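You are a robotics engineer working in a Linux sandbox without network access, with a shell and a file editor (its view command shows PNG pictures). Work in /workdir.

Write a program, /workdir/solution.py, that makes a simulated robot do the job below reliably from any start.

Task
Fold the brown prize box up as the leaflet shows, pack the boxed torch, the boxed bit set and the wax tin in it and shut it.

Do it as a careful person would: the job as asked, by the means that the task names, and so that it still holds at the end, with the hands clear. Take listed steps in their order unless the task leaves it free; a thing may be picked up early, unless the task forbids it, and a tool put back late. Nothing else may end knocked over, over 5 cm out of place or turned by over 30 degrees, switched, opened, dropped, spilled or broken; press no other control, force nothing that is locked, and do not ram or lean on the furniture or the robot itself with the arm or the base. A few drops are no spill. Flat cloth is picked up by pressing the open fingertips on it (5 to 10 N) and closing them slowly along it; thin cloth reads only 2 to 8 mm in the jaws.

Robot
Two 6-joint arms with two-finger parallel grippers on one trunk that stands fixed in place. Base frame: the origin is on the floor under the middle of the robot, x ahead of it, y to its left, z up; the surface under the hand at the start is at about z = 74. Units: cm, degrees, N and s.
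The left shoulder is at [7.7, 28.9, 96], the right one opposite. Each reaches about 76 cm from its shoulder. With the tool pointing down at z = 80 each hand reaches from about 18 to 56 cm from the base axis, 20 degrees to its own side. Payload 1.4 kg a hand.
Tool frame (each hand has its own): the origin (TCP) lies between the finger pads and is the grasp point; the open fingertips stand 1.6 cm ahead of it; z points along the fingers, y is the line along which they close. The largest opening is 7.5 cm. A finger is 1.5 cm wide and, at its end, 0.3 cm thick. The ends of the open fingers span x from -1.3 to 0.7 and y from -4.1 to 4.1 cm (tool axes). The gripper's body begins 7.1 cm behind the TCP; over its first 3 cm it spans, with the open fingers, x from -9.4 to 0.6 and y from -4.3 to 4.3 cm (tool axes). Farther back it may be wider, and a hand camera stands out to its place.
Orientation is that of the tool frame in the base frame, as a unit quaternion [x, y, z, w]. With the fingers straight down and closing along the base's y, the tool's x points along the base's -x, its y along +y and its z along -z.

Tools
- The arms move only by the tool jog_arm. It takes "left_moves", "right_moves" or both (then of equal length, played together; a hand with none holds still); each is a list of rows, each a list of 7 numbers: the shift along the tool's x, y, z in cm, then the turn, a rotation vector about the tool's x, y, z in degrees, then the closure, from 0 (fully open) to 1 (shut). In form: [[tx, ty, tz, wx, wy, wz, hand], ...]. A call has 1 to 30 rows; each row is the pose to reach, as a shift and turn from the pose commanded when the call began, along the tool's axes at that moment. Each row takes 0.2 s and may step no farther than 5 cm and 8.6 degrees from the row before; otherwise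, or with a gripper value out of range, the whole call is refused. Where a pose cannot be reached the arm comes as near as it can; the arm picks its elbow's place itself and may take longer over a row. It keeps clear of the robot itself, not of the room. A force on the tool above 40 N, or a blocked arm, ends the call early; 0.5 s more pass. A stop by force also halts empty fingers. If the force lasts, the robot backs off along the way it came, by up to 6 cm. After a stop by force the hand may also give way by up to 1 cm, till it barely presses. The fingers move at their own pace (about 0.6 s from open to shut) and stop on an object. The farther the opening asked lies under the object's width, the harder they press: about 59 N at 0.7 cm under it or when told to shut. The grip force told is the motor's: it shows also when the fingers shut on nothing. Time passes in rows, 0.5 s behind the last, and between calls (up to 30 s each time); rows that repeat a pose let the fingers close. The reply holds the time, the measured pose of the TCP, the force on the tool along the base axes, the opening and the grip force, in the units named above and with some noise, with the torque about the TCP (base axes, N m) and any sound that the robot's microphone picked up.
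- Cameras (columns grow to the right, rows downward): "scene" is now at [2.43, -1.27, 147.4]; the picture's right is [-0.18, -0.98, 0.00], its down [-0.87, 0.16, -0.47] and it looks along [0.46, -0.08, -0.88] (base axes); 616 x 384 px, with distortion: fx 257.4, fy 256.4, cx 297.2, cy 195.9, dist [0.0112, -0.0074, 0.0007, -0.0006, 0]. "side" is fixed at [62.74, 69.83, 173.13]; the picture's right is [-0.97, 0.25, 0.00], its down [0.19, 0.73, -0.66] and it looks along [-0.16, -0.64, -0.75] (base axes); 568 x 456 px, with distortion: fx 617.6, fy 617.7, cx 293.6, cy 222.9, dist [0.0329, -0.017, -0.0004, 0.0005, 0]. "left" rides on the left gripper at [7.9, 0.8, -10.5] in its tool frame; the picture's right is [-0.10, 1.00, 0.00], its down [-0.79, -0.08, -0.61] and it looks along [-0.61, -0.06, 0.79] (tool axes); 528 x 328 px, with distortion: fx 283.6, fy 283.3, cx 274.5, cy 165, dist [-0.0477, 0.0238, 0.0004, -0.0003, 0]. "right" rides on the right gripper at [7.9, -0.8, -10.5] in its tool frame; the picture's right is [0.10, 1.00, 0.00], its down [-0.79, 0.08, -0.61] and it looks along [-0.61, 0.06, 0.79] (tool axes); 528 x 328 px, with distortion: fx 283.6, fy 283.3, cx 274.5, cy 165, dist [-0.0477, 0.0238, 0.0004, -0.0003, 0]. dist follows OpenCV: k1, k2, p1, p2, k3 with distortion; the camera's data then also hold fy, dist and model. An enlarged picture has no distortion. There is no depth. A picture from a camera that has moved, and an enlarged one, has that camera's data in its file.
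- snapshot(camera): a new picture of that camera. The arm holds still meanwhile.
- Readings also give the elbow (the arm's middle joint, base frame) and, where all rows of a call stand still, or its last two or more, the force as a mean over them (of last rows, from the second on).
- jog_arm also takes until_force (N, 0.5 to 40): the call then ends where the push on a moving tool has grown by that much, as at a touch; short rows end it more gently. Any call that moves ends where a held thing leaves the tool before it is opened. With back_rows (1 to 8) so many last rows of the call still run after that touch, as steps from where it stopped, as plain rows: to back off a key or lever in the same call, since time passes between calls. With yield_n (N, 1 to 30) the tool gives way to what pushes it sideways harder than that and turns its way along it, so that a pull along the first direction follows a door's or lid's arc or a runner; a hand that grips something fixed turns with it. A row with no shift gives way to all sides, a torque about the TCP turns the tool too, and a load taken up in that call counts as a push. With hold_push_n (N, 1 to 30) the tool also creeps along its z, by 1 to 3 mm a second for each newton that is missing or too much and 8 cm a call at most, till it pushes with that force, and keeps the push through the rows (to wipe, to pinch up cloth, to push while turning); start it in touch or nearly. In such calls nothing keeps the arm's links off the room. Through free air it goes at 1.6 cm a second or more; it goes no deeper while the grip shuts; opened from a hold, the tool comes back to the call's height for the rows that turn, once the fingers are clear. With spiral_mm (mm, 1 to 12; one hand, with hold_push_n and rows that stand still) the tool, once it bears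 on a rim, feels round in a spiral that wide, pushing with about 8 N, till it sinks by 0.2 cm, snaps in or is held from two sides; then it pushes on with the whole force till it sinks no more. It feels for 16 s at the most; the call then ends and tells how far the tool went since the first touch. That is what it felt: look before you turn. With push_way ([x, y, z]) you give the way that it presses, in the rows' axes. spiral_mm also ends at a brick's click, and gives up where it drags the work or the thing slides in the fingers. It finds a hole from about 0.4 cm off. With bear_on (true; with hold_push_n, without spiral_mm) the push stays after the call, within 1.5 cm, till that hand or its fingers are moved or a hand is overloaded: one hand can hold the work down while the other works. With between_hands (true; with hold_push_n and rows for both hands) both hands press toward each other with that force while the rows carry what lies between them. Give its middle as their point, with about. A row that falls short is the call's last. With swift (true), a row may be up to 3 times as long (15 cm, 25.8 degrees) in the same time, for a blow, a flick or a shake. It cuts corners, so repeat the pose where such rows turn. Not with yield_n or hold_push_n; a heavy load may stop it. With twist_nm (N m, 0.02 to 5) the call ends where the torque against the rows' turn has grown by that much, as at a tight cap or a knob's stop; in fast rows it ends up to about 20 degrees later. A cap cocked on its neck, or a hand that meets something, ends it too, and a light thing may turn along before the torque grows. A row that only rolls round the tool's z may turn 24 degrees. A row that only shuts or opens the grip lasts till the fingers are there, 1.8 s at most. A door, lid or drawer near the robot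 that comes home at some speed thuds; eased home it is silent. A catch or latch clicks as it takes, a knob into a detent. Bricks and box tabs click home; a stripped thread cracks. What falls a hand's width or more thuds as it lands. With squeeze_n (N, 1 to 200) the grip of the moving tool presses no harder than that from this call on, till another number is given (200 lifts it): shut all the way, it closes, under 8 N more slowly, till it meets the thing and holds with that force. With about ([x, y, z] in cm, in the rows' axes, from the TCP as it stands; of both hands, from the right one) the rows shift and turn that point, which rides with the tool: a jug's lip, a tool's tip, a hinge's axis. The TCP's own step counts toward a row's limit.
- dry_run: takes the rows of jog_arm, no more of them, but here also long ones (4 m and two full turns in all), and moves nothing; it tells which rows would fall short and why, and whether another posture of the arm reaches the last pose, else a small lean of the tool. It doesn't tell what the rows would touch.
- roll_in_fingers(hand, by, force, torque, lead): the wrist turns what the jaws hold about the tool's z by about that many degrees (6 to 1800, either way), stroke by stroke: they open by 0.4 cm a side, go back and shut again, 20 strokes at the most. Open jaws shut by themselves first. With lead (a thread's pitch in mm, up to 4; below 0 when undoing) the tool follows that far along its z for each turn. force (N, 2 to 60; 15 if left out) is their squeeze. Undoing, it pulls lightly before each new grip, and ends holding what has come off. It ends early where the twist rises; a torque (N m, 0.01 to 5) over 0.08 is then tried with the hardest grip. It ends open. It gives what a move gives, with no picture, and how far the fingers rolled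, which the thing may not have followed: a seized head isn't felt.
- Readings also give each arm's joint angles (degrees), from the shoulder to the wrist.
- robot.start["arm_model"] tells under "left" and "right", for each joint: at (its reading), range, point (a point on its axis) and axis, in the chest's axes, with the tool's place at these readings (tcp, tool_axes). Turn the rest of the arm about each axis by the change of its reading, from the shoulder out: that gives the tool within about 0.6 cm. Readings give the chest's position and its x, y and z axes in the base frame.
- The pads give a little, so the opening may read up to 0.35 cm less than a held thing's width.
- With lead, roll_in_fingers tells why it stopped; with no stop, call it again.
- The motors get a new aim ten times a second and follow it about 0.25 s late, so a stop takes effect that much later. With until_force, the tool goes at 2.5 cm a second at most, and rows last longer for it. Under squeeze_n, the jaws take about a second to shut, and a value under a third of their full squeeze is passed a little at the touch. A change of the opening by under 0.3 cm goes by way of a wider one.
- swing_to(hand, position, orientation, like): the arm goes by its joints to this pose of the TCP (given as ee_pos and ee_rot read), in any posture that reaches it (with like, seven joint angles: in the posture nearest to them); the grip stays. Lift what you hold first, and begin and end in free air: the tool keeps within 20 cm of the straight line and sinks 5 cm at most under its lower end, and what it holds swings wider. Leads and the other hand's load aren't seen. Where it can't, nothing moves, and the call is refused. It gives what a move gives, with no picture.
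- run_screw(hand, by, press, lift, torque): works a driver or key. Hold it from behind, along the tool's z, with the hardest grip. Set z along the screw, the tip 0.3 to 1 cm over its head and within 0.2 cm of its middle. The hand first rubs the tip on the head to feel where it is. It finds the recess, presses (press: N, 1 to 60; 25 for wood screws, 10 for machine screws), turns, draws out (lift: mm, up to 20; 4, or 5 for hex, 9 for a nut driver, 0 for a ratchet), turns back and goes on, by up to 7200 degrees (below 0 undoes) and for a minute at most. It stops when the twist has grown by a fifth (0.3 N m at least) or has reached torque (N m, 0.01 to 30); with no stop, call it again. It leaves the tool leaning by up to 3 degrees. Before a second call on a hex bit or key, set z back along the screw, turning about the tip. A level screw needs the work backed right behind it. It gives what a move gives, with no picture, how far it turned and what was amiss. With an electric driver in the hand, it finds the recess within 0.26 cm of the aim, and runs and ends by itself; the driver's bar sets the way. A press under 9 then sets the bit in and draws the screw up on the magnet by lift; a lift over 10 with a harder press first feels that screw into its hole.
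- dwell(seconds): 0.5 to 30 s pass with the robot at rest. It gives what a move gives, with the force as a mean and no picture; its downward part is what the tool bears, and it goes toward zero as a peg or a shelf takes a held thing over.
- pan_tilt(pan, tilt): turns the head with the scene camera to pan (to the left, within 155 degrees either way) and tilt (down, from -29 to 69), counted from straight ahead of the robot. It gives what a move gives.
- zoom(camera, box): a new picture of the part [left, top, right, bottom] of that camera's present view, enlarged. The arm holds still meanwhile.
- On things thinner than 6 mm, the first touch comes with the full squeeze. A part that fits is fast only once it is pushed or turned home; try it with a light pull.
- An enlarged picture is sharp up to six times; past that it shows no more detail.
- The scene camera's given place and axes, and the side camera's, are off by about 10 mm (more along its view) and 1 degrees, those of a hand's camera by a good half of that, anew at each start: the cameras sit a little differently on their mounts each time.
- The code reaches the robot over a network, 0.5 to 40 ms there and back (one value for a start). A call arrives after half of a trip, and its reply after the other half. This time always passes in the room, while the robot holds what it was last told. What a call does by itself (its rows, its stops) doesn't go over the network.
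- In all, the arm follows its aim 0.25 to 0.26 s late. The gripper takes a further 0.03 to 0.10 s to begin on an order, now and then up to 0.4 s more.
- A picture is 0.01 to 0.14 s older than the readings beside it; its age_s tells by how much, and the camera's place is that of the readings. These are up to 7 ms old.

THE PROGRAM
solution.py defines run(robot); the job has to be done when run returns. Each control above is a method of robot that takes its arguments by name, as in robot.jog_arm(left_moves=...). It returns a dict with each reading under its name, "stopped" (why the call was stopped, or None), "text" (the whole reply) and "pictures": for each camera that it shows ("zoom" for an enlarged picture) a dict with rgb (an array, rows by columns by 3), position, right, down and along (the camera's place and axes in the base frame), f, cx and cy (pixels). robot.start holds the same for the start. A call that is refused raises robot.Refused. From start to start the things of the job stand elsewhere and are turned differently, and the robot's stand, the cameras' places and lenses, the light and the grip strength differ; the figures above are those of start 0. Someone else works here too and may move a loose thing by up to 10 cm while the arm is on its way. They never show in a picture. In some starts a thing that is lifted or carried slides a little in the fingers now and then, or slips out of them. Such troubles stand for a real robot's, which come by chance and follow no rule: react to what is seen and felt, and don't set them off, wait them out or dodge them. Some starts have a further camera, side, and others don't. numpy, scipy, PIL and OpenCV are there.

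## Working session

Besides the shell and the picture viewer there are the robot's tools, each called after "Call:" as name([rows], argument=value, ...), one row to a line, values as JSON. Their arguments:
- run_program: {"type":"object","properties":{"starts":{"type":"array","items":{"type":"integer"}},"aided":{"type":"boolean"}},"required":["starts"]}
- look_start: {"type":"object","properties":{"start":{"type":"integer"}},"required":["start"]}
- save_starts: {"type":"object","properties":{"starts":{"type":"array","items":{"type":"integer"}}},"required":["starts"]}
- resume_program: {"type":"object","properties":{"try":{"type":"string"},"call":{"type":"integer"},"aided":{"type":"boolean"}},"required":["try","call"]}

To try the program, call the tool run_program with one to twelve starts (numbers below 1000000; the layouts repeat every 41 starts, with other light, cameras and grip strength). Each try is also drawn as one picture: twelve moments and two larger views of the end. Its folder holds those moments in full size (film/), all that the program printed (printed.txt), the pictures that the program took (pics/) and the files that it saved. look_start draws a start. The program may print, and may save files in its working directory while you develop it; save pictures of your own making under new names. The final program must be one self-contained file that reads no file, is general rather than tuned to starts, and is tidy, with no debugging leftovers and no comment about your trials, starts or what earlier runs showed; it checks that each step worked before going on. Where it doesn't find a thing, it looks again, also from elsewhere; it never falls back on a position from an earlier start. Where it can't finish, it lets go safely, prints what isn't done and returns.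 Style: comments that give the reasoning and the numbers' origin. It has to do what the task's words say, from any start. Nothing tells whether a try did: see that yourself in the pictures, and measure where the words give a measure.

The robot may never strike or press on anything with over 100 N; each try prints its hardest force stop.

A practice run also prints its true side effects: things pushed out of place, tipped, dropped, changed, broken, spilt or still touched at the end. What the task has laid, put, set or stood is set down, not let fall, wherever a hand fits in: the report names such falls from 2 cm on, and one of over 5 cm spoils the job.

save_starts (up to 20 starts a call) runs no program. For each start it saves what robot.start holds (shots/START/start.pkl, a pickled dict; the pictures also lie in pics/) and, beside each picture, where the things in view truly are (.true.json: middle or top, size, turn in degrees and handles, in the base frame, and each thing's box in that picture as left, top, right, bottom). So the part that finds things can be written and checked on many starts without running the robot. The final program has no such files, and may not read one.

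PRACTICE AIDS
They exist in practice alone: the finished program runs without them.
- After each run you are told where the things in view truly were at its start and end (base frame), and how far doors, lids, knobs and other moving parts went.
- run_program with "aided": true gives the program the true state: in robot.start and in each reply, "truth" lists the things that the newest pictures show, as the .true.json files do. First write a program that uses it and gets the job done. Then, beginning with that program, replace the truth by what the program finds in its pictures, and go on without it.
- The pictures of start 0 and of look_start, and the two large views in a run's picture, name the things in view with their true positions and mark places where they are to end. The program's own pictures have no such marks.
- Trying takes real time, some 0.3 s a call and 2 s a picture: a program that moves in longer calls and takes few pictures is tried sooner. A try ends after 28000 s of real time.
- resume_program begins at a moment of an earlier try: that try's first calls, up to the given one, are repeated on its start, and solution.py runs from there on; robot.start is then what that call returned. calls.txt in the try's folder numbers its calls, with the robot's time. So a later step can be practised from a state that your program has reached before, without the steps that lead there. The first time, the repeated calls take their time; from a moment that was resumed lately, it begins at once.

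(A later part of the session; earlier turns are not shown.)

Call:
run_program(starts=[46,65,45,47,49,54,55,57,60,61,64,68], aided=true)

```text
start 46: the program ran to its end; ended at 231 s after 148 calls; force stops 0; side effects: prize on the floor; picture: runs/098_start46/film.png
truly, at the start (base frame, cm): brown prize box middle [44.5, -18.5, 74.1], turned 177.0 degrees; boxed torch middle [57.9, 14.8, 75.3], turned -135.0 degrees; brown prize box inside top [44.5, -18.6, 74.3], turned 177.0 degrees; boxed bit set middle [42.7, 14.7, 75.0], turned 172.0 degrees; wax tin middle [44.6, 4.7, 75.0], turned 171.0 degrees; brown prize box right side middle [33.8, -17.9, 74.1], turned to 0.0 degrees (shut 90.0, open 0.0); brown prize box right front ear middle [34.3, -8.1, 74.1], turned to -0.0 degrees (shut 90.0, open 0.0); brown prize box right back ear middle [33.3, -27.6, 74.1], turned to 0.0 degrees (shut 90.0, open 0.0); brown prize box front wall middle [45.0, -8.7, 74.1], turned to -0.0 degrees (shut 90.0, open 0.0); brown prize box wall top middle [45.1, -6.4, 74.1], turned to 0.0 degrees (shut 90.0, open 0.0); brown prize box inner wall middle [45.2, -4.0, 74.1], turned to 0.0 degrees (shut 90.0, open 0.0); steel ball middle [47.3, 27.0, 75.9], turned -90.0 degrees; brown prize box back wall middle [44.0, -28.2, 74.1], turned to -0.0 degrees (shut 90.0, open 0.0); thumb nut middle [40.2, 34.5, 74.6], turned -90.0 degrees; steel ball middle [47.3, 31.0, 75.9], turned -90.0 degrees; brown prize box right lid wing middle [33.8, -37.2, 74.1], turned to 0.0 degrees (shut 90.0, open 0.0)
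truly, at the end (base frame, cm): brown prize box middle [43.5, -39.6, 0.2], turned 66.0 degrees; boxed torch middle [57.9, 14.8, 75.3], turned -135.0 degrees; brown prize box inside top [43.4, -39.5, 0.3], turned 66.0 degrees; boxed bit set middle [42.7, 14.7, 75.0], turned 172.0 degrees; wax tin middle [44.6, 4.7, 75.0], turned 171.0 degrees; thumb nut middle [40.2, 40.5, 74.6], turned -90.0 degrees; thumb nut middle [40.2, 34.5, 74.6], turned -90.0 degrees; steel ball middle [47.3, 39.0, 75.9], turned -90.0 degrees; steel ball middle [47.3, 35.0, 75.9], turned -90.0 degrees; steel ball middle [47.3, 31.0, 75.9], turned -90.0 degrees; steel ball middle [47.3, 27.0, 75.9], turned -90.0 degrees; teal cell middle [51.5, 37.2, 75.7], turned -90.0 degrees; teal cell middle [51.5, 28.8, 75.7], turned -90.0 degrees
truly, parts that move: brown prize box right side turns from 90 (shut) to 0 (open) degrees: 0 at the start, -1 to 0.1 on the way, -1 at the end; brown prize box right front ear turns from 90 (shut) to 0 (open) degrees: -0 at the start, -0 to 0.8 on the way, 0.8 at the end; brown prize box right back ear turns from 90 (shut) to 0 (open) degrees: 0 at the start, 0 to 0.1 on the way, 0.1 at the end; brown prize box front wall turns from 90 (shut) to 0 (open) degrees: -0 at the start, -0 to 0.2 on the way, 0.1 at the end; brown prize box wall top turns from 90 (shut) to 0 (open) degrees: 0 at the start, 0 to 0 on the way, 0 at the end; brown prize box inner wall turns from 90 (shut) to 0 (open) degrees: 0 at the start, 0 to 0 on the way, 0 at the end; brown prize box back wall turns from 90 (shut) to 0 (open) degrees: -0 at the start, -0.1 to -0 on the way, -0.1 at the end; brown prize box right lid wing turns from 90 (shut) to 0 (open) degrees: 0 at the start, 0 to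 0.2 on the way, 0.2 at the end
 mo liNS!N mo liNS GAVE UP the box was not found
end call 148 t 229.1 cpu 19

start 65: the program ran to its end; ended at 1162 s after 579 calls; force stops 0; side effects: none; picture: runs/098_start65/film.png
truly, at the start (base frame, cm): brown prize box middle [41.2, -23.9, 74.1], turned 176.0 degrees; boxed torch middle [62.7, 13.4, 75.3], turned -24.0 degrees; brown prize box inside top [41.2, -24.1, 74.3], turned 176.0 degrees; boxed bit set middle [39.9, 13.1, 75.0], turned 117.0 degrees; wax tin middle [44.9, 4.4, 75.0], turned 63.0 degrees; steel ball middle [42.3, 22.0, 75.9], turned -90.0 degrees; steel ball middle [42.3, 26.0, 75.9], turned -90.0 degrees; teal cell middle [46.5, 23.8, 75.7], turned -90.0 degrees; thumb nut middle [35.2, 29.5, 74.6], turned -90.0 degrees; brown prize box right front ear middle [31.2, -13.3, 74.1], turned to -0.0 degrees (shut 90.0, open 0.0); steel ball middle [42.3, 30.0, 75.9], turned -90.0 degrees; brown prize box right side middle [30.5, -23.2, 74.1], turned to 0.0 degrees (shut 90.0, open 0.0); brown prize box front wall middle [41.9, -14.2, 74.1], turned to -0.0 degrees (shut 90.0, open 0.0); brown prize box inner wall middle [42.2, -9.5, 74.1], turned to 0.0 degrees (shut 90.0, open 0.0); brown prize box wall top middle [42.1, -11.8, 74.1], turned to 0.0 degrees (shut 90.0, open 0.0); steel ball middle [42.3, 34.0, 75.9], turned -90.0 degrees
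truly, at the end (base frame, cm): brown prize box middle [34.8, -3.1, 74.1], turned -169.0 degrees; boxed torch middle [36.4, -7.4, 75.6], turned 10.0 degrees; brown prize box inside top [34.8, -3.3, 74.3], turned -169.0 degrees; boxed bit set middle [35.6, -41.8, 75.0], turned 62.0 degrees; wax tin middle [52.7, -55.0, 75.0], turned -8.0 degrees; brown prize box lid flap middle [38.4, -21.7, 89.2], turned to 76.3 degrees (shut 90.0, open 0.0); brown prize box right lid wing middle [29.0, -18.8, 83.6], turned to 72.3 degrees (shut 90.0, open 0.0); thumb nut middle [35.2, 35.5, 74.6], turned -90.0 degrees; brown prize box lid middle [37.7, -18.1, 82.4], turned to 5.0 degrees (shut 90.0, open 0.0); thumb nut middle [35.2, 29.5, 74.6], turned -90.0 degrees; steel ball middle [42.3, 34.0, 75.9], turned -90.0 degrees; steel ball middle [42.3, 30.0, 75.9], turned -90.0 degrees; steel ball middle [42.3, 26.0, 75.9], turned -90.0 degrees; teal cell middle [46.5, 32.2, 75.7], turned -90.0 degrees; steel ball middle [42.3, 22.0, 75.9], turned -90.0 degrees; brown prize box left lid wing middle [45.9, -15.5, 83.6], turned to 77.5 degrees (shut 90.0, open 0.0)
truly, parts that move: brown prize box right front ear turns from 90 (shut) to 0 (open) degrees: -0 at the start, -1.9 to 143.5 on the way, 89.5 at the end; brown prize box right side turns from 90 (shut) to 0 (open) degrees: 0 at the start, 0 to 135.8 on the way, 89.1 at the end; brown prize box front wall turns from 90 (shut) to 0 (open) degrees: -0 at the start, -0.1 to 91.6 on the way, 89.3 at the end; brown prize box inner wall turns from 90 (shut) to 0 (open) degrees: 0 at the start, -0.7 to 121.5 on the way, 92.2 at the end; brown prize box wall top turns from 90 (shut) to 0 (open) degrees: 0 at the start, -0.3 to 88.8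 on the way, 86.8 at the end; brown prize box right back ear turns from 90 (shut) to 0 (open) degrees: 0 at the start, -1.9 to 149.8 on the way, 86.6 at the end; brown prize box right lid wing turns from 90 (shut) to 0 (open) degrees: 0 at the start, 0 to 126.9 on the way, 72.3 at the end; brown prize box back wall turns from 90 (shut) to 0 (open) degrees: -0 at the start, -0.6 to 90.7 on the way, 44.3 at the end
 fe!M fe fe fe liNS beNS mo liFS liFS beFS beNFE beFFE beFFE crIW roFW mo beNBE beFBE beFBE liNW beNW liFW beFW liLF beLF liL raBW paBT paBBS!T paBBS paBBS GAVE UP could not pack the boxed bit set
end call 579 t 1161.1 cpu 128

start 45: the program ran to its end; ended at 1138 s after 580 calls; force stops 0; side effects: none; picture: runs/098_start45/film.png
truly, at the start (base frame, cm): brown prize box middle [38.7, -6.0, 74.1], turned -178.0 degrees; boxed torch middle [57.4, 26.3, 75.3], turned -166.0 degrees; brown prize box inside top [38.7, -6.2, 74.3], turned -178.0 degrees; boxed bit set middle [50.1, 18.5, 75.0], turned 159.0 degrees; wax tin middle [36.0, 24.6, 75.0], turned -71.0 degrees; brown prize box right side middle [28.0, -6.3, 74.1], turned to 0.0 degrees (shut 90.0, open 0.0); brown prize box right back ear middle [28.3, -16.0, 74.1], turned to 0.0 degrees (shut 90.0, open 0.0); brown prize box back wall middle [39.0, -15.8, 74.1], turned to -0.0 degrees (shut 90.0, open 0.0); brown prize box right front ear middle [27.7, 3.5, 74.1], turned to -0.0 degrees (shut 90.0, open 0.0); brown prize box front wall middle [38.4, 3.7, 74.1], turned to -0.0 degrees (shut 90.0, open 0.0); brown prize box wall top middle [38.4, 6.1, 74.1], turned to 0.0 degrees (shut 90.0, open 0.0); brown prize box left side middle [49.4, -5.7, 74.1], turned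 to 0.0 degrees (shut 90.0, open 0.0); brown prize box right lid wing middle [29.5, -25.5, 74.1], turned to 0.0 degrees (shut 90.0, open 0.0); brown prize box lid middle [39.3, -25.0, 74.1], turned to 0.0 degrees (shut 90.0, open 0.0); brown prize box inner wall middle [38.3, 8.4, 74.1], turned to 0.0 degrees (shut 90.0, open 0.0); brown prize box left back ear middle [49.7, -15.4, 74.1], turned to 0.0 degrees (shut 90.0, open 0.0)
truly, at the end (base frame, cm): brown prize box middle [35.3, -5.3, 74.1], turned -170.0 degrees; boxed torch middle [35.6, -2.8, 75.6], turned 174.0 degrees; brown prize box inside top [35.3, -5.4, 74.3], turned -170.0 degrees; boxed bit set middle [31.6, -9.2, 75.3], turned 100.0 degrees; wax tin middle [38.1, -9.2, 75.3], turned -78.0 degrees; thumb nut middle [35.2, 44.5, 74.6], turned -90.0 degrees; steel ball middle [42.3, 37.0, 75.9], turned -90.0 degrees; steel ball middle [42.3, 41.0, 75.9], turned -90.0 degrees; steel ball middle [42.3, 45.0, 75.9], turned -90.0 degrees; thumb nut middle [35.2, 50.5, 74.6], turned -90.0 degrees; teal cell middle [46.5, 38.8, 75.7], turned -90.0 degrees; steel ball middle [42.3, 49.0, 75.9], turned -90.0 degrees; brown prize box right back ear middle [30.3, -13.6, 76.2], turned to 90.6 degrees (shut 90.0, open 0.0); teal cell middle [46.5, 47.2, 75.7], turned -90.0 degrees; brown prize box back wall middle [36.6, -12.8, 76.2], turned to 90.6 degrees (shut 90.0, open 0.0); control board middle [51.4, 43.0, 76.8], turned -90.0 degrees
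truly, parts that move: brown prize box right side turns from 90 (shut) to 0 (open) degrees: 0 at the start, 0 to 135.9 on the way, 88.8 at the end; brown prize box right back ear turns from 90 (shut) to 0 (open) degrees: 0 at the start, -2.1 to 155.6 on the way, 90.6 at the end; brown prize box back wall turns from 90 (shut) to 0 (open) degrees: -0 at the start, -0.3 to 90.6 on the way, 90.6 at the end; brown prize box right front ear turns from 90 (shut) to 0 (open) degrees: -0 at the start, -2 to 144.4 on the way, 89.5 at the end; brown prize box front wall turns from 90 (shut) to 0 (open) degrees: -0 at the start, -0 to 91.7 on the way, 89.3 at the end; brown prize box wall top turns from 90 (shut) to 0 (open) degrees: 0 at the start, -0.1 to 84 on the way, 82.1 at the end; brown prize box left side turns from 90 (shut) to 0 (open) degrees: 0 at the start, 0 to 143.3 on the way, 88.6 at the end; brown prize box right lid wing turns from 90 (shut) to 0 (open) degrees: 0 at the start, 0 to 132.2 on the way, 86.7 at the end
 mo liNS liNS beNS liFS beFS beNFE beFFE beFFE crIW roFW mo beNBE beNBE beFBE beFBE liNW beNW liFW beFW liLF beLF liL beFBE liL raBW paBT paBBS paWT!T paWT shL DONE
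end call 580 t 1137.6 cpu 108

start 47: the program ran to its end; ended at 1114 s after 563 calls; force stops 1, the hardest at 40 N; side effects: none; picture: runs/098_start47/film.png
truly, at the start (base frame, cm): brown prize box middle [41.7, -7.8, 74.1], turned 170.0 degrees; boxed torch middle [61.3, 22.3, 75.3], turned -26.0 degrees; brown prize box inside top [41.7, -8.0, 74.3], turned 170.0 degrees; boxed bit set middle [44.5, 15.1, 75.0], turned 113.0 degrees; wax tin middle [32.6, 22.3, 75.0], turned 81.0 degrees; brown prize box right side middle [31.2, -6.0, 74.1], turned to 0.0 degrees (shut 90.0, open 0.0); brown prize box right back ear middle [29.6, -15.5, 74.1], turned to 0.0 degrees (shut 90.0, open 0.0); brown prize box back wall middle [40.1, -17.4, 74.1], turned to -0.0 degrees (shut 90.0, open 0.0); brown prize box right front ear middle [32.9, 3.8, 74.1], turned to -0.0 degrees (shut 90.0, open 0.0); brown prize box inner wall middle [44.2, 6.5, 74.1], turned to 0.0 degrees (shut 90.0, open 0.0); brown prize box front wall middle [43.4, 1.8, 74.1], turned to -0.0 degrees (shut 90.0, open 0.0); brown prize box right lid wing middle [28.9, -25.1, 74.1], turned to 0.0 degrees (shut 90.0, open 0.0); brown prize box wall top middle [43.8, 4.2, 74.1], turned to -0.0 degrees (shut 90.0, open 0.0); steel ball middle [42.3, 37.0, 75.9], turned -90.0 degrees; brown prize box lid middle [38.5, -26.4, 74.1], turned to -0.0 degrees (shut 90.0, open 0.0); brown prize box left side middle [52.3, -9.6, 74.1], turned to 0.0 degrees (shut 90.0, open 0.0)
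truly, at the end (base frame, cm): brown prize box middle [34.1, -3.8, 74.1], turned -159.0 degrees; boxed torch middle [37.3, -6.4, 75.6], turned 36.0 degrees; brown prize box inside top [34.2, -4.0, 74.3], turned -159.0 degrees; boxed bit set middle [29.7, -2.9, 75.3], turned -173.0 degrees; wax tin middle [36.8, 0.4, 75.3], turned 32.0 degrees; thumb nut middle [35.2, 44.5, 74.6], turned -90.0 degrees; steel ball middle [42.3, 37.0, 75.9], turned -90.0 degrees; steel ball middle [42.3, 41.0, 75.9], turned -90.0 degrees; steel ball middle [42.3, 45.0, 75.9], turned -90.0 degrees; thumb nut middle [35.2, 50.5, 74.6], turned -90.0 degrees; steel ball middle [42.3, 49.0, 75.9], turned -90.0 degrees; teal cell middle [46.5, 38.8, 75.7], turned -90.0 degrees; brown prize box right back ear middle [30.9, -12.9, 76.2], turned to 90.8 degrees (shut 90.0, open 0.0); teal cell middle [46.5, 47.2, 75.7], turned -90.0 degrees; control board middle [51.4, 43.0, 76.8], turned -90.0 degrees; parts rest middle [50.5, 43.0, 74.8], turned -90.0 degrees
truly, parts that move: brown prize box right side turns from 90 (shut) to 0 (open) degrees: 0 at the start, 0 to 135.3 on the way, 88.7 at the end; brown prize box right back ear turns from 90 (shut) to 0 (open) degrees: 0 at the start, -1.3 to 137.9 on the way, 90.8 at the end; brown prize box back wall turns from 90 (shut) to 0 (open) degrees: -0 at the start, -0.2 to 90.7 on the way, 90.6 at the end; brown prize box right front ear turns from 90 (shut) to 0 (open) degrees: -0 at the start, -1.3 to 142.7 on the way, 89.5 at the end; brown prize box inner wall turns from 90 (shut) to 0 (open) degrees: 0 at the start, -0.7 to 121.9 on the way, 93.9 at the end; brown prize box front wall turns from 90 (shut) to 0 (open) degrees: -0 at the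 start, -0.1 to 92.9 on the way, 89.3 at the end; brown prize box right lid wing turns from 90 (shut) to 0 (open) degrees: 0 at the start, 0 to 125.9 on the way, 86 at the end; brown prize box wall top turns from 90 (shut) to 0 (open) degrees: -0 at the start, -0.3 to 87.3 on the way, 85.1 at the end
 mo liNS beNS liFS beFS beNFE beFFE beFFE crIW roFW mo beNBE beFBE beFBE liNW beNW liFW beFW liLF liLF beLF liL liL raBW paBT paBBS paWT shL DONE
end call 563 t 1114.2 cpu 98

start 49: the program ran to its end; ended at 1058 s after 534 calls; force stops 0; side effects: none; picture: runs/098_start49/film.png
truly, at the start (base frame, cm): brown prize box middle [40.2, -3.1, 74.1], turned -168.0 degrees; boxed torch middle [54.1, 18.7, 75.3], turned -163.0 degrees; brown prize box inside top [40.2, -3.3, 74.3], turned -168.0 degrees; boxed bit set middle [40.6, 27.6, 75.0], turned 106.0 degrees; wax tin middle [55.7, 27.3, 75.0], turned 100.0 degrees; brown prize box right side middle [29.7, -5.4, 74.1], turned to 0.0 degrees (shut 90.0, open 0.0); brown prize box right front ear middle [27.6, 4.3, 74.1], turned to -0.0 degrees (shut 90.0, open 0.0); brown prize box right back ear middle [31.8, -14.8, 74.1], turned to 0.0 degrees (shut 90.0, open 0.0); brown prize box front wall middle [38.1, 6.4, 74.1], turned to -0.0 degrees (shut 90.0, open 0.0); brown prize box inner wall middle [37.1, 11.0, 74.1], turned to 0.0 degrees (shut 90.0, open 0.0); brown prize box back wall middle [42.2, -12.6, 74.1], turned to -0.0 degrees (shut 90.0, open 0.0); brown prize box wall top middle [37.6, 8.8, 74.1], turned to 0.0 degrees (shut 90.0, open 0.0); steel ball middle [42.3, 37.0, 75.9], turned -90.0 degrees; brown prize box right lid wing middle [34.7, -23.9, 74.1], turned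 to 0.0 degrees (shut 90.0, open 0.0); steel ball middle [42.3, 41.0, 75.9], turned -90.0 degrees; teal cell middle [46.5, 38.8, 75.7], turned -90.0 degrees
truly, at the end (base frame, cm): brown prize box middle [35.5, -7.5, 74.1], turned -167.0 degrees; boxed torch middle [35.7, -5.2, 75.6], turned 177.0 degrees; brown prize box inside top [35.6, -7.7, 74.3], turned -167.0 degrees; boxed bit set middle [31.8, -11.5, 75.3], turned 103.0 degrees; wax tin middle [39.1, -11.3, 75.3], turned 91.0 degrees; thumb nut middle [35.2, 44.5, 74.6], turned -90.0 degrees; steel ball middle [42.3, 37.0, 75.9], turned -90.0 degrees; steel ball middle [42.3, 41.0, 75.9], turned -90.0 degrees; steel ball middle [42.3, 45.0, 75.9], turned -90.0 degrees; thumb nut middle [35.2, 50.5, 74.6], turned -90.0 degrees; brown prize box right back ear middle [31.0, -16.1, 76.2], turned to 90.7 degrees (shut 90.0, open 0.0); steel ball middle [42.3, 49.0, 75.9], turned -90.0 degrees; teal cell middle [46.5, 38.8, 75.7], turned -90.0 degrees; teal cell middle [46.5, 47.2, 75.7], turned -90.0 degrees; brown prize box back wall middle [37.3, -15.0, 76.2], turned to 90.6 degrees (shut 90.0, open 0.0); brown prize box right lid wing middle [27.5, -9.6, 76.4], turned to 87.3 degrees (shut 90.0, open 0.0)
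truly, parts that move: brown prize box right side turns from 90 (shut) to 0 (open) degrees: 0 at the start, 0 to 137.9 on the way, 88.8 at the end; brown prize box right front ear turns from 90 (shut) to 0 (open) degrees: -0 at the start, -4.8 to 144.3 on the way, 89.5 at the end; brown prize box right back ear turns from 90 (shut) to 0 (open) degrees: 0 at the start, -5 to 157.1 on the way, 90.7 at the end; brown prize box front wall turns from 90 (shut) to 0 (open) degrees: -0 at the start, -0 to 91.1 on the way, 89.3 at the end; brown prize box inner wall turns from 90 (shut) to 0 (open) degrees: 0 at the start, -1.6 to 125.3 on the way, 92.4 at the end; brown prize box back wall turns from 90 (shut) to 0 (open) degrees: -0 at the start, -0.7 to 90.7 on the way, 90.6 at the end; brown prize box wall top turns from 90 (shut) to 0 (open) degrees: 0 at the start, -0.2 to 89.3 on the way, 86.6 at the end; brown prize box right lid wing turns from 90 (shut) to 0 (open) degrees: 0 at the start, 0 to 124.6 on the way, 87.3 at the end
 mo liNS beNS beNS liFS beFS beNFE beFFE beFFE crIW roFW mo beNBE beNBE beFBE beFBE liNW beNW liFW beFW liLF beLF liL raBW paBT paBBS paWT shL DONE
end call 534 t 1058.4 cpu 99

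start 54: the program ran to its end; ended at 1109 s after 557 calls; force stops 0; side effects: none; picture: runs/098_start54/film.png
truly, at the start (base frame, cm): brown prize box middle [47.3, -10.1, 74.1], turned 171.0 degrees; boxed torch middle [54.9, 20.5, 75.3], turned -165.0 degrees; brown prize box inside top [47.3, -10.3, 74.3], turned 171.0 degrees; boxed bit set middle [43.3, 22.5, 75.0], turned -42.0 degrees; wax tin middle [42.3, 13.8, 75.0], turned -8.0 degrees; brown prize box right side middle [36.8, -8.4, 74.1], turned to 0.0 degrees (shut 90.0, open 0.0); brown prize box right back ear middle [35.2, -17.9, 74.1], turned to 0.0 degrees (shut 90.0, open 0.0); brown prize box right front ear middle [38.4, 1.4, 74.1], turned to -0.0 degrees (shut 90.0, open 0.0); brown prize box right lid wing middle [34.6, -27.5, 74.1], turned to 0.0 degrees (shut 90.0, open 0.0); brown prize box back wall middle [45.7, -19.7, 74.1], turned to -0.0 degrees (shut 90.0, open 0.0); thumb nut middle [40.2, 45.5, 74.6], turned -90.0 degrees; brown prize box front wall middle [48.9, -0.5, 74.1], turned to -0.0 degrees (shut 90.0, open 0.0); brown prize box lid middle [44.2, -28.8, 74.1], turned to 0.0 degrees (shut 90.0, open 0.0); thumb nut middle [40.2, 39.5, 74.6], turned -90.0 degrees; brown prize box wall top middle [49.3, 1.8, 74.1], turned to 0.0 degrees (shut 90.0, open 0.0); brown prize box inner wall middle [49.7, 4.1, 74.1], turned to 0.0 degrees (shut 90.0, open 0.0)
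truly, at the end (base frame, cm): brown prize box middle [39.1, -4.6, 74.1], turned -168.0 degrees; boxed torch middle [39.0, -2.2, 75.9], turned 177.0 degrees; brown prize box inside top [39.2, -4.7, 74.3], turned -168.0 degrees; boxed bit set middle [35.9, -7.8, 75.3], turned -3.0 degrees; wax tin middle [42.7, -8.3, 75.3], turned 1.0 degrees; thumb nut middle [40.2, 39.5, 74.6], turned -90.0 degrees; thumb nut middle [40.2, 45.5, 74.6], turned -90.0 degrees; steel ball middle [47.3, 36.0, 75.9], turned -90.0 degrees; steel ball middle [47.3, 40.0, 75.9], turned -90.0 degrees; steel ball middle [47.3, 32.0, 75.9], turned -90.0 degrees; steel ball middle [47.3, 44.0, 75.9], turned -90.0 degrees; brown prize box right back ear middle [34.5, -13.1, 76.2], turned to 90.0 degrees (shut 90.0, open 0.0); teal cell middle [51.5, 33.8, 75.7], turned -90.0 degrees; teal cell middle [51.5, 42.2, 75.7], turned -90.0 degrees; brown prize box back wall middle [40.8, -12.0, 76.2], turned to 90.5 degrees (shut 90.0, open 0.0); brown prize box right lid wing middle [31.1, -6.6, 76.4], turned to 87.3 degrees (shut 90.0, open 0.0)
truly, parts that move: brown prize box right side turns from 90 (shut) to 0 (open) degrees: 0 at the start, 0 to 137.8 on the way, 89.4 at the end; brown prize box right back ear turns from 90 (shut) to 0 (open) degrees: 0 at the start, -4.8 to 149.3 on the way, 90 at the end; brown prize box right front ear turns from 90 (shut) to 0 (open) degrees: -0 at the start, -4.6 to 142.9 on the way, 89.5 at the end; brown prize box right lid wing turns from 90 (shut) to 0 (open) degrees: 0 at the start, 0 to 117.4 on the way, 87.3 at the end; brown prize box back wall turns from 90 (shut) to 0 (open) degrees: -0 at the start, -0.5 to 90.7 on the way, 90.5 at the end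; brown prize box front wall turns from 90 (shut) to 0 (open) degrees: -0 at the start, -0 to 91 on the way, 89.3 at the end; brown prize box lid turns from 90 (shut) to 0 (open) degrees: 0 at the start, -1.3 to 92.1 on the way, 92.1 at the end; brown prize box wall top turns from 90 (shut) to 0 (open) degrees: 0 at the start, -0.2 to 87.6 on the way, 85.5 at the end
 mo liNS beNS mo beNS liFS beFS beNFE beFFE beFFE crIW roFW mo beNBE beFBE beFBE liNW beNW liFW beFW liLF beLF liL raBW mo paBT!T paBT paBBS paWT shL DONE
end call 557 t 1108.9 cpu 104

start 55: the program ran to its end; ended at 1106 s after 559 calls; force stops 2, the hardest at 40 N; side effects: none; picture: runs/098_start55/film.png
truly, at the start (base frame, cm): brown prize box middle [37.2, -7.3, 74.1], turned 177.0 degrees; boxed torch middle [50.1, 17.0, 75.3], turned 160.0 degrees; brown prize box inside top [37.2, -7.4, 74.3], turned 177.0 degrees; boxed bit set middle [48.9, 26.0, 75.0], turned 94.0 degrees; wax tin middle [28.5, 23.2, 75.0], turned 115.0 degrees; brown prize box right side middle [26.5, -6.7, 74.1], turned to 0.0 degrees (shut 90.0, open 0.0); brown prize box right front ear middle [27.0, 3.1, 74.1], turned to -0.0 degrees (shut 90.0, open 0.0); brown prize box right back ear middle [26.0, -16.4, 74.1], turned to 0.0 degrees (shut 90.0, open 0.0); brown prize box front wall middle [37.7, 2.4, 74.1], turned to -0.0 degrees (shut 90.0, open 0.0); brown prize box wall top middle [37.8, 4.8, 74.1], turned to 0.0 degrees (shut 90.0, open 0.0); brown prize box back wall middle [36.7, -17.0, 74.1], turned to -0.0 degrees (shut 90.0, open 0.0); brown prize box inner wall middle [37.9, 7.2, 74.1], turned to 0.0 degrees (shut 90.0, open 0.0); steel ball middle [37.3, 37.0,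 75.9], turned -90.0 degrees; brown prize box right lid wing middle [26.5, -26.0, 74.1], turned to 0.0 degrees (shut 90.0, open 0.0); teal cell middle [41.5, 38.8, 75.7], turned -90.0 degrees; brown prize box left side middle [47.9, -7.8, 74.1], turned to 0.0 degrees (shut 90.0, open 0.0)
truly, at the end (base frame, cm): brown prize box middle [35.0, -5.7, 74.1], turned -170.0 degrees; boxed torch middle [34.6, -9.3, 75.6], turned 175.0 degrees; brown prize box inside top [35.1, -5.8, 74.3], turned -170.0 degrees; boxed bit set middle [31.5, -3.1, 75.3], turned -169.0 degrees; wax tin middle [39.0, -3.4, 75.3], turned 2.0 degrees; steel ball middle [37.3, 37.0, 75.9], turned -90.0 degrees; thumb nut middle [30.2, 44.5, 74.6], turned -90.0 degrees; steel ball middle [37.3, 41.0, 75.9], turned -90.0 degrees; steel ball middle [37.3, 45.0, 75.9], turned -90.0 degrees; teal cell middle [41.5, 38.8, 75.7], turned -90.0 degrees; thumb nut middle [30.2, 50.5, 74.6], turned -90.0 degrees; steel ball middle [37.3, 49.0, 75.9], turned -90.0 degrees; teal cell middle [41.5, 47.2, 75.7], turned -90.0 degrees; control board middle [46.4, 43.0, 76.8], turned -90.0 degrees; parts rest middle [45.5, 43.0, 74.8], turned -90.0 degrees; brown prize box right back ear middle [30.1, -14.0, 76.2], turned to 90.2 degrees (shut 90.0, open 0.0)
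truly, parts that move: brown prize box right side turns from 90 (shut) to 0 (open) degrees: 0 at the start, 0 to 132.4 on the way, 89 at the end; brown prize box right front ear turns from 90 (shut) to 0 (open) degrees: -0 at the start, -0.2 to 145 on the way, 89.5 at the end; brown prize box right back ear turns from 90 (shut) to 0 (open) degrees: 0 at the start, 0 to 157 on the way, 90.2 at the end; brown prize box front wall turns from 90 (shut) to 0 (open) degrees: -0 at the start, -0 to 93.2 on the way, 89.3 at the end; brown prize box wall top turns from 90 (shut) to 0 (open) degrees: 0 at the start, -0.1 to 87.3 on the way, 85 at the end; brown prize box back wall turns from 90 (shut) to 0 (open) degrees: -0 at the start, -1 to 90.7 on the way, 90.6 at the end; brown prize box inner wall turns from 90 (shut) to 0 (open) degrees: 0 at the start, -1.2 to 124.7 on the way, 94 at the end; brown prize box right lid wing turns from 90 (shut) to 0 (open) degrees: 0 at the start, 0 to 123.8 on the way, 87.3 at the end
 liNS beNS beNS liFS beFS beNFE!T beNFE beFFE beFFE crIW roFW mo beNBE beNBE beFBE beFBE liNW beNW liFW beFW liLF beLF liL raBW paBT paBBS paWT shL DONE
end call 559 t 1106.2 cpu 99

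start 57: the program ran to its end; ended at 1146 s after 580 calls; force stops 3, the hardest at 40 N; side effects: none; picture: runs/098_start57/film.png
truly, at the start (base frame, cm): brown prize box middle [40.1, -11.9, 74.1], turned -177.0 degrees; boxed torch middle [54.6, 19.0, 75.3], turned -179.0 degrees; brown prize box inside top [40.1, -12.1, 74.3], turned -177.0 degrees; boxed bit set middle [30.2, 15.0, 75.0], turned -155.0 degrees; wax tin middle [40.4, 21.6, 75.0], turned 174.0 degrees; steel ball middle [37.3, 32.0, 75.9], turned -90.0 degrees; teal cell middle [41.5, 33.8, 75.7], turned -90.0 degrees; steel ball middle [37.3, 36.0, 75.9], turned -90.0 degrees; brown prize box right side middle [29.4, -12.4, 74.1], turned to 0.0 degrees (shut 90.0, open 0.0); brown prize box right front ear middle [29.0, -2.5, 74.1], turned to -0.0 degrees (shut 90.0, open 0.0); brown prize box inner wall middle [39.4, 2.5, 74.1], turned to 0.0 degrees (shut 90.0, open 0.0); steel ball middle [37.3, 40.0, 75.9], turned -90.0 degrees; brown prize box wall top middle [39.5, 0.2, 74.1], turned to 0.0 degrees (shut 90.0, open 0.0); control board middle [46.4, 38.0, 76.8], turned -90.0 degrees; brown prize box right back ear middle [29.8, -22.0, 74.1], turned to 0.0 degrees (shut 90.0, open 0.0); thumb nut middle [30.2, 39.5, 74.6], turned -90.0 degrees
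truly, at the end (base frame, cm): brown prize box middle [34.5, -6.4, 74.1], turned -175.0 degrees; boxed torch middle [33.9, -10.2, 75.6], turned 169.0 degrees; brown prize box inside top [34.5, -6.5, 74.3], turned -175.0 degrees; boxed bit set middle [38.5, -4.3, 75.3], turned 94.0 degrees; wax tin middle [31.3, -3.6, 75.3], turned 170.0 degrees; thumb nut middle [30.2, 39.5, 74.6], turned -90.0 degrees; steel ball middle [37.3, 36.0, 75.9], turned -90.0 degrees; steel ball middle [37.3, 32.0, 75.9], turned -90.0 degrees; steel ball middle [37.3, 40.0, 75.9], turned -90.0 degrees; thumb nut middle [30.2, 45.5, 74.6], turned -90.0 degrees; steel ball middle [37.3, 44.0, 75.9], turned -90.0 degrees; teal cell middle [41.5, 33.8, 75.7], turned -90.0 degrees; teal cell middle [41.5, 42.2, 75.7], turned -90.0 degrees; control board middle [46.4, 38.0, 76.8], turned -90.0 degrees; parts rest middle [45.5, 38.0, 74.8], turned -90.0 degrees; brown prize box right back ear middle [28.7, -14.1, 76.2], turned to 93.0 degrees (shut 90.0, open 0.0)
truly, parts that move: brown prize box right side turns from 90 (shut) to 0 (open) degrees: 0 at the start, 0 to 136.3 on the way, 88.6 at the end; brown prize box right front ear turns from 90 (shut) to 0 (open) degrees: -0 at the start, -2.4 to 145.2 on the way, 89.5 at the end; brown prize box inner wall turns from 90 (shut) to 0 (open) degrees: 0 at the start, -0.9 to 121.3 on the way, 96.4 at the end; brown prize box wall top turns from 90 (shut) to 0 (open) degrees: 0 at the start, -0.3 to 83.5 on the way, 82.5 at the end; brown prize box right back ear turns from 90 (shut) to 0 (open) degrees: 0 at the start, -2.6 to 154.7 on the way, 93 at the end; brown prize box right lid wing turns from 90 (shut) to 0 (open) degrees: 0 at the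 start, 0 to 132.3 on the way, 87.3 at the end; brown prize box lid flap turns from 90 (shut) to 0 (open) degrees: 0 at the start, 0 to 141.7 on the way, 88.5 at the end; brown prize box front wall turns from 90 (shut) to 0 (open) degrees: -0 at the start, -0.1 to 92.7 on the way, 89.3 at the end
 mo liNS beNS!T beNS liFS beNS beFS beNFE beFFE beFFE crIW!T crIW roFW mo beNBE beNBE beFBE beFBE liNW beNW liFW beFW liLF beLF liL raBW paBT paBBS paWT!M paWT shL DONE
end call 580 t 1146.2 cpu 116

start 60: the program ran to its end; ended at 1093 s after 549 calls; force stops 0; side effects: none; picture: runs/098_start60/film.png
truly, at the start (base frame, cm): brown prize box middle [35.8, -17.9, 74.1], turned 159.0 degrees; boxed torch middle [53.9, 16.6, 75.3], turned -37.0 degrees; brown prize box inside top [35.7, -18.0, 74.3], turned 159.0 degrees; boxed bit set middle [41.5, 9.3, 75.0], turned 51.0 degrees; wax tin middle [32.8, 5.8, 75.0], turned -38.0 degrees; brown prize box right side middle [25.8, -14.1, 74.1], turned to 0.0 degrees (shut 90.0, open 0.0); brown prize box right front ear middle [29.2, -4.9, 74.1], turned to -0.0 degrees (shut 90.0, open 0.0); brown prize box front wall middle [39.2, -8.8, 74.1], turned to -0.0 degrees (shut 90.0, open 0.0); brown prize box right back ear middle [22.4, -23.2, 74.1], turned to 0.0 degrees (shut 90.0, open 0.0); thumb nut middle [30.2, 40.5, 74.6], turned -90.0 degrees; brown prize box back wall middle [32.4, -27.0, 74.1], turned to -0.0 degrees (shut 90.0, open 0.0); brown prize box wall top middle [40.0, -6.5, 74.1], turned to -0.0 degrees (shut 90.0, open 0.0); steel ball middle [37.3, 39.0, 75.9], turned -90.0 degrees; brown prize box inner wall middle [40.9, -4.3, 74.1], turned to 0.0 degrees (shut 90.0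, open 0.0); thumb nut middle [30.2, 34.5, 74.6], turned -90.0 degrees; steel ball middle [37.3, 35.0, 75.9], turned -90.0 degrees
truly, at the end (base frame, cm): brown prize box middle [33.7, -5.5, 74.1], turned -171.0 degrees; boxed torch middle [36.2, -8.9, 75.6], turned 22.0 degrees; brown prize box inside top [33.7, -5.7, 74.3], turned -171.0 degrees; boxed bit set middle [29.3, -4.5, 75.3], turned -156.0 degrees; wax tin middle [36.8, -2.6, 75.3], turned -4.0 degrees; thumb nut middle [30.2, 34.5, 74.6], turned -90.0 degrees; thumb nut middle [30.2, 40.5, 74.6], turned -90.0 degrees; steel ball middle [37.3, 35.0, 75.9], turned -90.0 degrees; steel ball middle [37.3, 39.0, 75.9], turned -90.0 degrees; steel ball middle [37.3, 31.0, 75.9], turned -90.0 degrees; steel ball middle [37.3, 27.0, 75.9], turned -90.0 degrees; teal cell middle [41.5, 37.2, 75.7], turned -90.0 degrees; teal cell middle [41.5, 28.8, 75.7], turned -90.0 degrees; control board middle [46.4, 33.0, 76.8], turned -90.0 degrees; parts rest middle [45.5, 33.0, 74.8], turned -90.0 degrees; brown prize box right back ear middle [28.5, -13.6, 76.2], turned to 92.8 degrees (shut 90.0, open 0.0)
truly, parts that move: brown prize box right side turns from 90 (shut) to 0 (open) degrees: 0 at the start, 0 to 136.5 on the way, 88.8 at the end; brown prize box right front ear turns from 90 (shut) to 0 (open) degrees: -0 at the start, -2.8 to 143.7 on the way, 89.5 at the end; brown prize box front wall turns from 90 (shut) to 0 (open) degrees: -0 at the start, -0.2 to 93.6 on the way, 89.3 at the end; brown prize box right back ear turns from 90 (shut) to 0 (open) degrees: 0 at the start, -2.9 to 155.6 on the way, 92.8 at the end; brown prize box back wall turns from 90 (shut) to 0 (open) degrees: -0 at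 the start, -0.4 to 90.7 on the way, 90.3 at the end; brown prize box wall top turns from 90 (shut) to 0 (open) degrees: -0 at the start, -0.3 to 86.5 on the way, 84.5 at the end; brown prize box inner wall turns from 90 (shut) to 0 (open) degrees: 0 at the start, 0 to 122.5 on the way, 94.4 at the end; brown prize box lid turns from 90 (shut) to 0 (open) degrees: -0 at the start, -1.1 to 92.3 on the way, 92.3 at the end
 mo liNS mo beNS liFS beFS beNFE!N mo beNFE beFFE beFFE crIW roFW mo beNBE beNBE beFBE beFBE liNW beNW liFW beFW liLF beLF liL raBW paBT paBBS paWT shL DONE
end call 549 t 1093.4 cpu 109

start 61: the program ran to its end; ended at 1088 s after 546 calls; force stops 0; side effects: none; picture: runs/098_start61/film.png
truly, at the start (base frame, cm): brown prize box middle [50.6, -5.1, 74.1], turned 163.0 degrees; boxed torch middle [66.7, 24.0, 75.3], turned -174.0 degrees; brown prize box inside top [50.5, -5.2, 74.3], turned 163.0 degrees; boxed bit set middle [52.2, 21.7, 75.0], turned -165.0 degrees; wax tin middle [43.6, 23.2, 75.0], turned 25.0 degrees; brown prize box right back ear middle [37.5, -11.2, 74.1], turned to 0.0 degrees (shut 90.0, open 0.0); brown prize box right side middle [40.3, -1.9, 74.1], turned to 0.0 degrees (shut 90.0, open 0.0); brown prize box right front ear middle [43.2, 7.5, 74.1], turned to -0.0 degrees (shut 90.0, open 0.0); brown prize box right lid wing middle [35.7, -20.6, 74.1], turned to 0.0 degrees (shut 90.0, open 0.0); steel ball middle [47.3, 37.0, 75.9], turned -90.0 degrees; steel ball middle [47.3, 41.0, 75.9], turned -90.0 degrees; thumb nut middle [40.2, 44.5, 74.6], turned -90.0 degrees; teal cell middle [51.5, 38.8, 75.7], turned -90.0 degrees; brown prize box back wall middle [47.8, -14.4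, 74.1], turned to -0.0 degrees (shut 90.0, open 0.0); brown prize box inner wall middle [54.8, 8.8, 74.1], turned to 0.0 degrees (shut 90.0, open 0.0); brown prize box wall top middle [54.1, 6.5, 74.1], turned to 0.0 degrees (shut 90.0, open 0.0)
truly, at the end (base frame, cm): brown prize box middle [40.6, -7.2, 74.1], turned -166.0 degrees; boxed torch middle [40.3, -10.9, 75.6], turned 176.0 degrees; brown prize box inside top [40.6, -7.3, 74.3], turned -166.0 degrees; boxed bit set middle [36.9, -5.1, 75.3], turned -166.0 degrees; wax tin middle [44.1, -4.8, 75.3], turned -115.0 degrees; thumb nut middle [40.2, 44.5, 74.6], turned -90.0 degrees; steel ball middle [47.3, 37.0, 75.9], turned -90.0 degrees; thumb nut middle [40.2, 50.5, 74.6], turned -90.0 degrees; brown prize box right back ear middle [36.2, -15.8, 76.2], turned to 89.6 degrees (shut 90.0, open 0.0); steel ball middle [47.3, 41.0, 75.9], turned -90.0 degrees; steel ball middle [47.3, 45.0, 75.9], turned -90.0 degrees; teal cell middle [51.5, 38.8, 75.7], turned -90.0 degrees; brown prize box back wall middle [42.4, -14.6, 76.2], turned to 90.2 degrees (shut 90.0, open 0.0); brown prize box right lid wing middle [32.6, -9.4, 76.4], turned to 87.3 degrees (shut 90.0, open 0.0); brown prize box right side middle [32.2, -9.2, 76.2], turned to 89.8 degrees (shut 90.0, open 0.0); teal cell middle [51.5, 47.2, 75.7], turned -90.0 degrees
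truly, parts that move: brown prize box right back ear turns from 90 (shut) to 0 (open) degrees: 0 at the start, -3.2 to 147.6 on the way, 89.6 at the end; brown prize box right side turns from 90 (shut) to 0 (open) degrees: 0 at the start, 0 to 136.7 on the way, 89.8 at the end; brown prize box right front ear turns from 90 (shut) to 0 (open) degrees: -0 at the start, -3 to 144.6 on the way, 89.5 at the end; brown prize box right lid wing turns from 90 (shut) to 0 (open) degrees: 0 at the start, 0 to 125 on the way, 87.3 at the end; brown prize box back wall turns from 90 (shut) to 0 (open) degrees: -0 at the start, -0.7 to 90.7 on the way, 90.2 at the end; brown prize box inner wall turns from 90 (shut) to 0 (open) degrees: 0 at the start, -1.3 to 122.8 on the way, 95.9 at the end; brown prize box wall top turns from 90 (shut) to 0 (open) degrees: 0 at the start, -0.2 to 84 on the way, 83.1 at the end; brown prize box lid flap turns from 90 (shut) to 0 (open) degrees: 0 at the start, 0 to 141 on the way, 87.8 at the end
 mo liNS mo beNS mo beNS liFS beFS beNFE beFFE beFFE crIW roFW mo beNBE beFBE beFBE liNW mo beNW liFW beFW liLF beLF liL raBW paBT paBBS paWT shL!N mo shL DONE
end call 546 t 1087.6 cpu 104

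start 64: the program ran to its end; ended at 1143 s after 575 calls; force stops 2, the hardest at 40 N; side effects: none; picture: runs/098_start64/film.png
truly, at the start (base frame, cm): brown prize box middle [38.4, -7.3, 74.1], turned -178.0 degrees; boxed torch middle [30.9, 18.9, 75.3], turned -143.0 degrees; brown prize box inside top [38.4, -7.4, 74.3], turned -178.0 degrees; boxed bit set middle [49.1, 23.3, 75.0], turned 108.0 degrees; wax tin middle [41.3, 20.8, 75.0], turned -116.0 degrees; brown prize box right side middle [27.7, -7.6, 74.1], turned to 0.0 degrees (shut 90.0, open 0.0); brown prize box right back ear middle [28.0, -17.3, 74.1], turned to 0.0 degrees (shut 90.0, open 0.0); brown prize box back wall middle [38.7, -17.0, 74.1], turned to -0.0 degrees (shut 90.0, open 0.0); brown prize box right front ear middle [27.4, 2.3, 74.1], turned to -0.0 degrees (shut 90.0, open 0.0); brown prize box front wall middle [38.1, 2.4, 74.1], turned to -0.0 degrees (shut 90.0, open 0.0); brown prize box wall top middle [38.1, 4.8, 74.1], turned to 0.0 degrees (shut 90.0, open 0.0); brown prize box left side middle [49.1, -7.0, 74.1], turned to 0.0 degrees (shut 90.0, open 0.0); brown prize box inner wall middle [38.0, 7.2, 74.1], turned to 0.0 degrees (shut 90.0, open 0.0); brown prize box left back ear middle [49.4, -16.6, 74.1], turned to 0.0 degrees (shut 90.0, open 0.0); brown prize box right lid wing middle [29.3, -26.8, 74.1], turned to 0.0 degrees (shut 90.0, open 0.0); brown prize box lid middle [39.0, -26.2, 74.1], turned to 0.0 degrees (shut 90.0, open 0.0)
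truly, at the end (base frame, cm): brown prize box middle [32.8, -6.5, 74.1], turned -174.0 degrees; boxed torch middle [32.0, -4.0, 75.6], turned -158.0 degrees; brown prize box inside top [32.8, -6.7, 74.3], turned -174.0 degrees; boxed bit set middle [37.3, -9.3, 75.3], turned 98.0 degrees; wax tin middle [32.1, -11.1, 75.3], turned -123.0 degrees; thumb nut middle [30.2, 39.5, 74.6], turned -90.0 degrees; steel ball middle [37.3, 36.0, 75.9], turned -90.0 degrees; steel ball middle [37.3, 40.0, 75.9], turned -90.0 degrees; steel ball middle [37.3, 32.0, 75.9], turned -90.0 degrees; thumb nut middle [30.2, 45.5, 74.6], turned -90.0 degrees; steel ball middle [37.3, 44.0, 75.9], turned -90.0 degrees; teal cell middle [41.5, 33.8, 75.7], turned -90.0 degrees; teal cell middle [41.5, 42.2, 75.7], turned -90.0 degrees; control board middle [46.4, 38.0, 76.8], turned -90.0 degrees; brown prize box right back ear middle [27.3, -14.5, 76.2], turned to 91.2 degrees (shut 90.0, open 0.0); parts rest middle [45.5, 38.0, 74.8], turned -90.0 degrees
truly, parts that move: brown prize box right side turns from 90 (shut) to 0 (open) degrees: 0 at the start, 0 to 136.5 on the way, 88.9 at the end; brown prize box right back ear turns from 90 (shut) to 0 (open) degrees: 0 at the start, -2.9 to 154.3 on the way, 91.2 at the end; brown prize box back wall turns from 90 (shut) to 0 (open) degrees: -0 at the start, -0.3 to 90.7 on the way, 90.6 at the end; brown prize box right front ear turns from 90 (shut) to 0 (open) degrees: -0 at the start, -2.7 to 143.8 on the way, 89.5 at the end; brown prize box front wall turns from 90 (shut) to 0 (open) degrees: -0 at the start, -0.2 to 91.7 on the way, 89.3 at the end; brown prize box wall top turns from 90 (shut) to 0 (open) degrees: 0 at the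 start, -0.3 to 89.1 on the way, 86.8 at the end; brown prize box left side turns from 90 (shut) to 0 (open) degrees: 0 at the start, -0.1 to 137.1 on the way, 88.9 at the end; brown prize box inner wall turns from 90 (shut) to 0 (open) degrees: 0 at the start, -0.8 to 122.5 on the way, 92.2 at the end
 liNS beNS beNS liFS beFS mo beNFE beFFE beFFE crIW roFW mo beNBE beNBE beFBE beFBE liNW beNW liFW beFW liLF beLF liL raBW paBT!M paBT paBBS paWT shL DONE
end call 575 t 1143.2 cpu 108

start 68: the program ran to its end; ended at 1049 s after 511 calls; force stops 1, the hardest at 40 N; side effects: none; picture: runs/098_start68/film.png
truly, at the start (base frame, cm): brown prize box middle [45.0, -13.3, 74.1], turned -178.0 degrees; boxed torch middle [54.0, 9.4, 75.3], turned -118.0 degrees; brown prize box inside top [45.0, -13.5, 74.3], turned -178.0 degrees; boxed bit set middle [38.8, 13.6, 75.0], turned -24.0 degrees; wax tin middle [29.0, 21.4, 75.0], turned -9.0 degrees; brown prize box right side middle [34.3, -13.6, 74.1], turned to 0.0 degrees (shut 90.0, open 0.0); brown prize box right front ear middle [34.0, -3.8, 74.1], turned to -0.0 degrees (shut 90.0, open 0.0); brown prize box right back ear middle [34.6, -23.3, 74.1], turned to 0.0 degrees (shut 90.0, open 0.0); brown prize box front wall middle [44.7, -3.6, 74.1], turned to -0.0 degrees (shut 90.0, open 0.0); brown prize box wall top middle [44.6, -1.2, 74.1], turned to 0.0 degrees (shut 90.0, open 0.0); brown prize box back wall middle [45.3, -23.0, 74.1], turned to -0.0 degrees (shut 90.0, open 0.0); brown prize box inner wall middle [44.5, 1.2, 74.1], turned to 0.0 degrees (shut 90.0, open 0.0); brown prize box right lid wing middle [35.9, -32.8, 74.1], turned to 0.0 degrees (shut 90.0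, open 0.0); steel ball middle [37.3, 32.0, 75.9], turned -90.0 degrees; brown prize box left side middle [55.7, -12.9, 74.1], turned to 0.0 degrees (shut 90.0, open 0.0); brown prize box lid middle [45.6, -32.2, 74.1], turned to 0.0 degrees (shut 90.0, open 0.0)
truly, at the end (base frame, cm): brown prize box middle [35.8, -6.0, 74.1], turned -166.0 degrees; boxed torch middle [38.9, -9.1, 75.6], turned -151.0 degrees; brown prize box inside top [35.8, -6.2, 74.3], turned -166.0 degrees; boxed bit set middle [32.6, -5.7, 75.3], turned -151.0 degrees; wax tin middle [38.9, -2.1, 75.3], turned -33.0 degrees; thumb nut middle [30.2, 39.5, 74.6], turned -90.0 degrees; steel ball middle [37.3, 36.0, 75.9], turned -90.0 degrees; steel ball middle [37.3, 32.0, 75.9], turned -90.0 degrees; steel ball middle [37.3, 40.0, 75.9], turned -90.0 degrees; thumb nut middle [30.2, 45.5, 74.6], turned -90.0 degrees; steel ball middle [37.3, 44.0, 75.9], turned -90.0 degrees; teal cell middle [41.5, 33.8, 75.7], turned -90.0 degrees; teal cell middle [41.5, 42.2, 75.7], turned -90.0 degrees; control board middle [46.4, 38.0, 76.8], turned -90.0 degrees; brown prize box right back ear middle [31.4, -14.6, 76.2], turned to 90.0 degrees (shut 90.0, open 0.0); parts rest middle [45.5, 38.0, 74.8], turned -90.0 degrees
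truly, parts that move: brown prize box right side turns from 90 (shut) to 0 (open) degrees: 0 at the start, 0 to 135.4 on the way, 89.3 at the end; brown prize box right front ear turns from 90 (shut) to 0 (open) degrees: -0 at the start, -1.4 to 144.5 on the way, 89.5 at the end; brown prize box right back ear turns from 90 (shut) to 0 (open) degrees: 0 at the start, -1.4 to 149.6 on the way, 90 at the end; brown prize box front wall turns from 90 (shut) to 0 (open) degrees: -0 at the start, -0 to 91.2 on the way, 89.3 at the end; brown prize box wall top turns from 90 (shut) to 0 (open) degrees: 0 at the start, -0.3 to 89.1 on the way, 86.9 at the end; brown prize box back wall turns from 90 (shut) to 0 (open) degrees: -0 at the start, -0.6 to 90.7 on the way, 90.6 at the end; brown prize box inner wall turns from 90 (shut) to 0 (open) degrees: 0 at the start, -0.8 to 122.1 on the way, 92.1 at the end; brown prize box right lid wing turns from 90 (shut) to 0 (open) degrees: 0 at the start, 0 to 124.5 on the way, 87.3 at the end
 mo liNS beNS liFS beFS beNFE beFFE beFFE crIW roFW mo beNBE beFBE beFBE liNW beNW liFW beFW liLF beLF liL raBW paBT paBBS paWT shL DONE
end call 511 t 1048.5 cpu 94
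```

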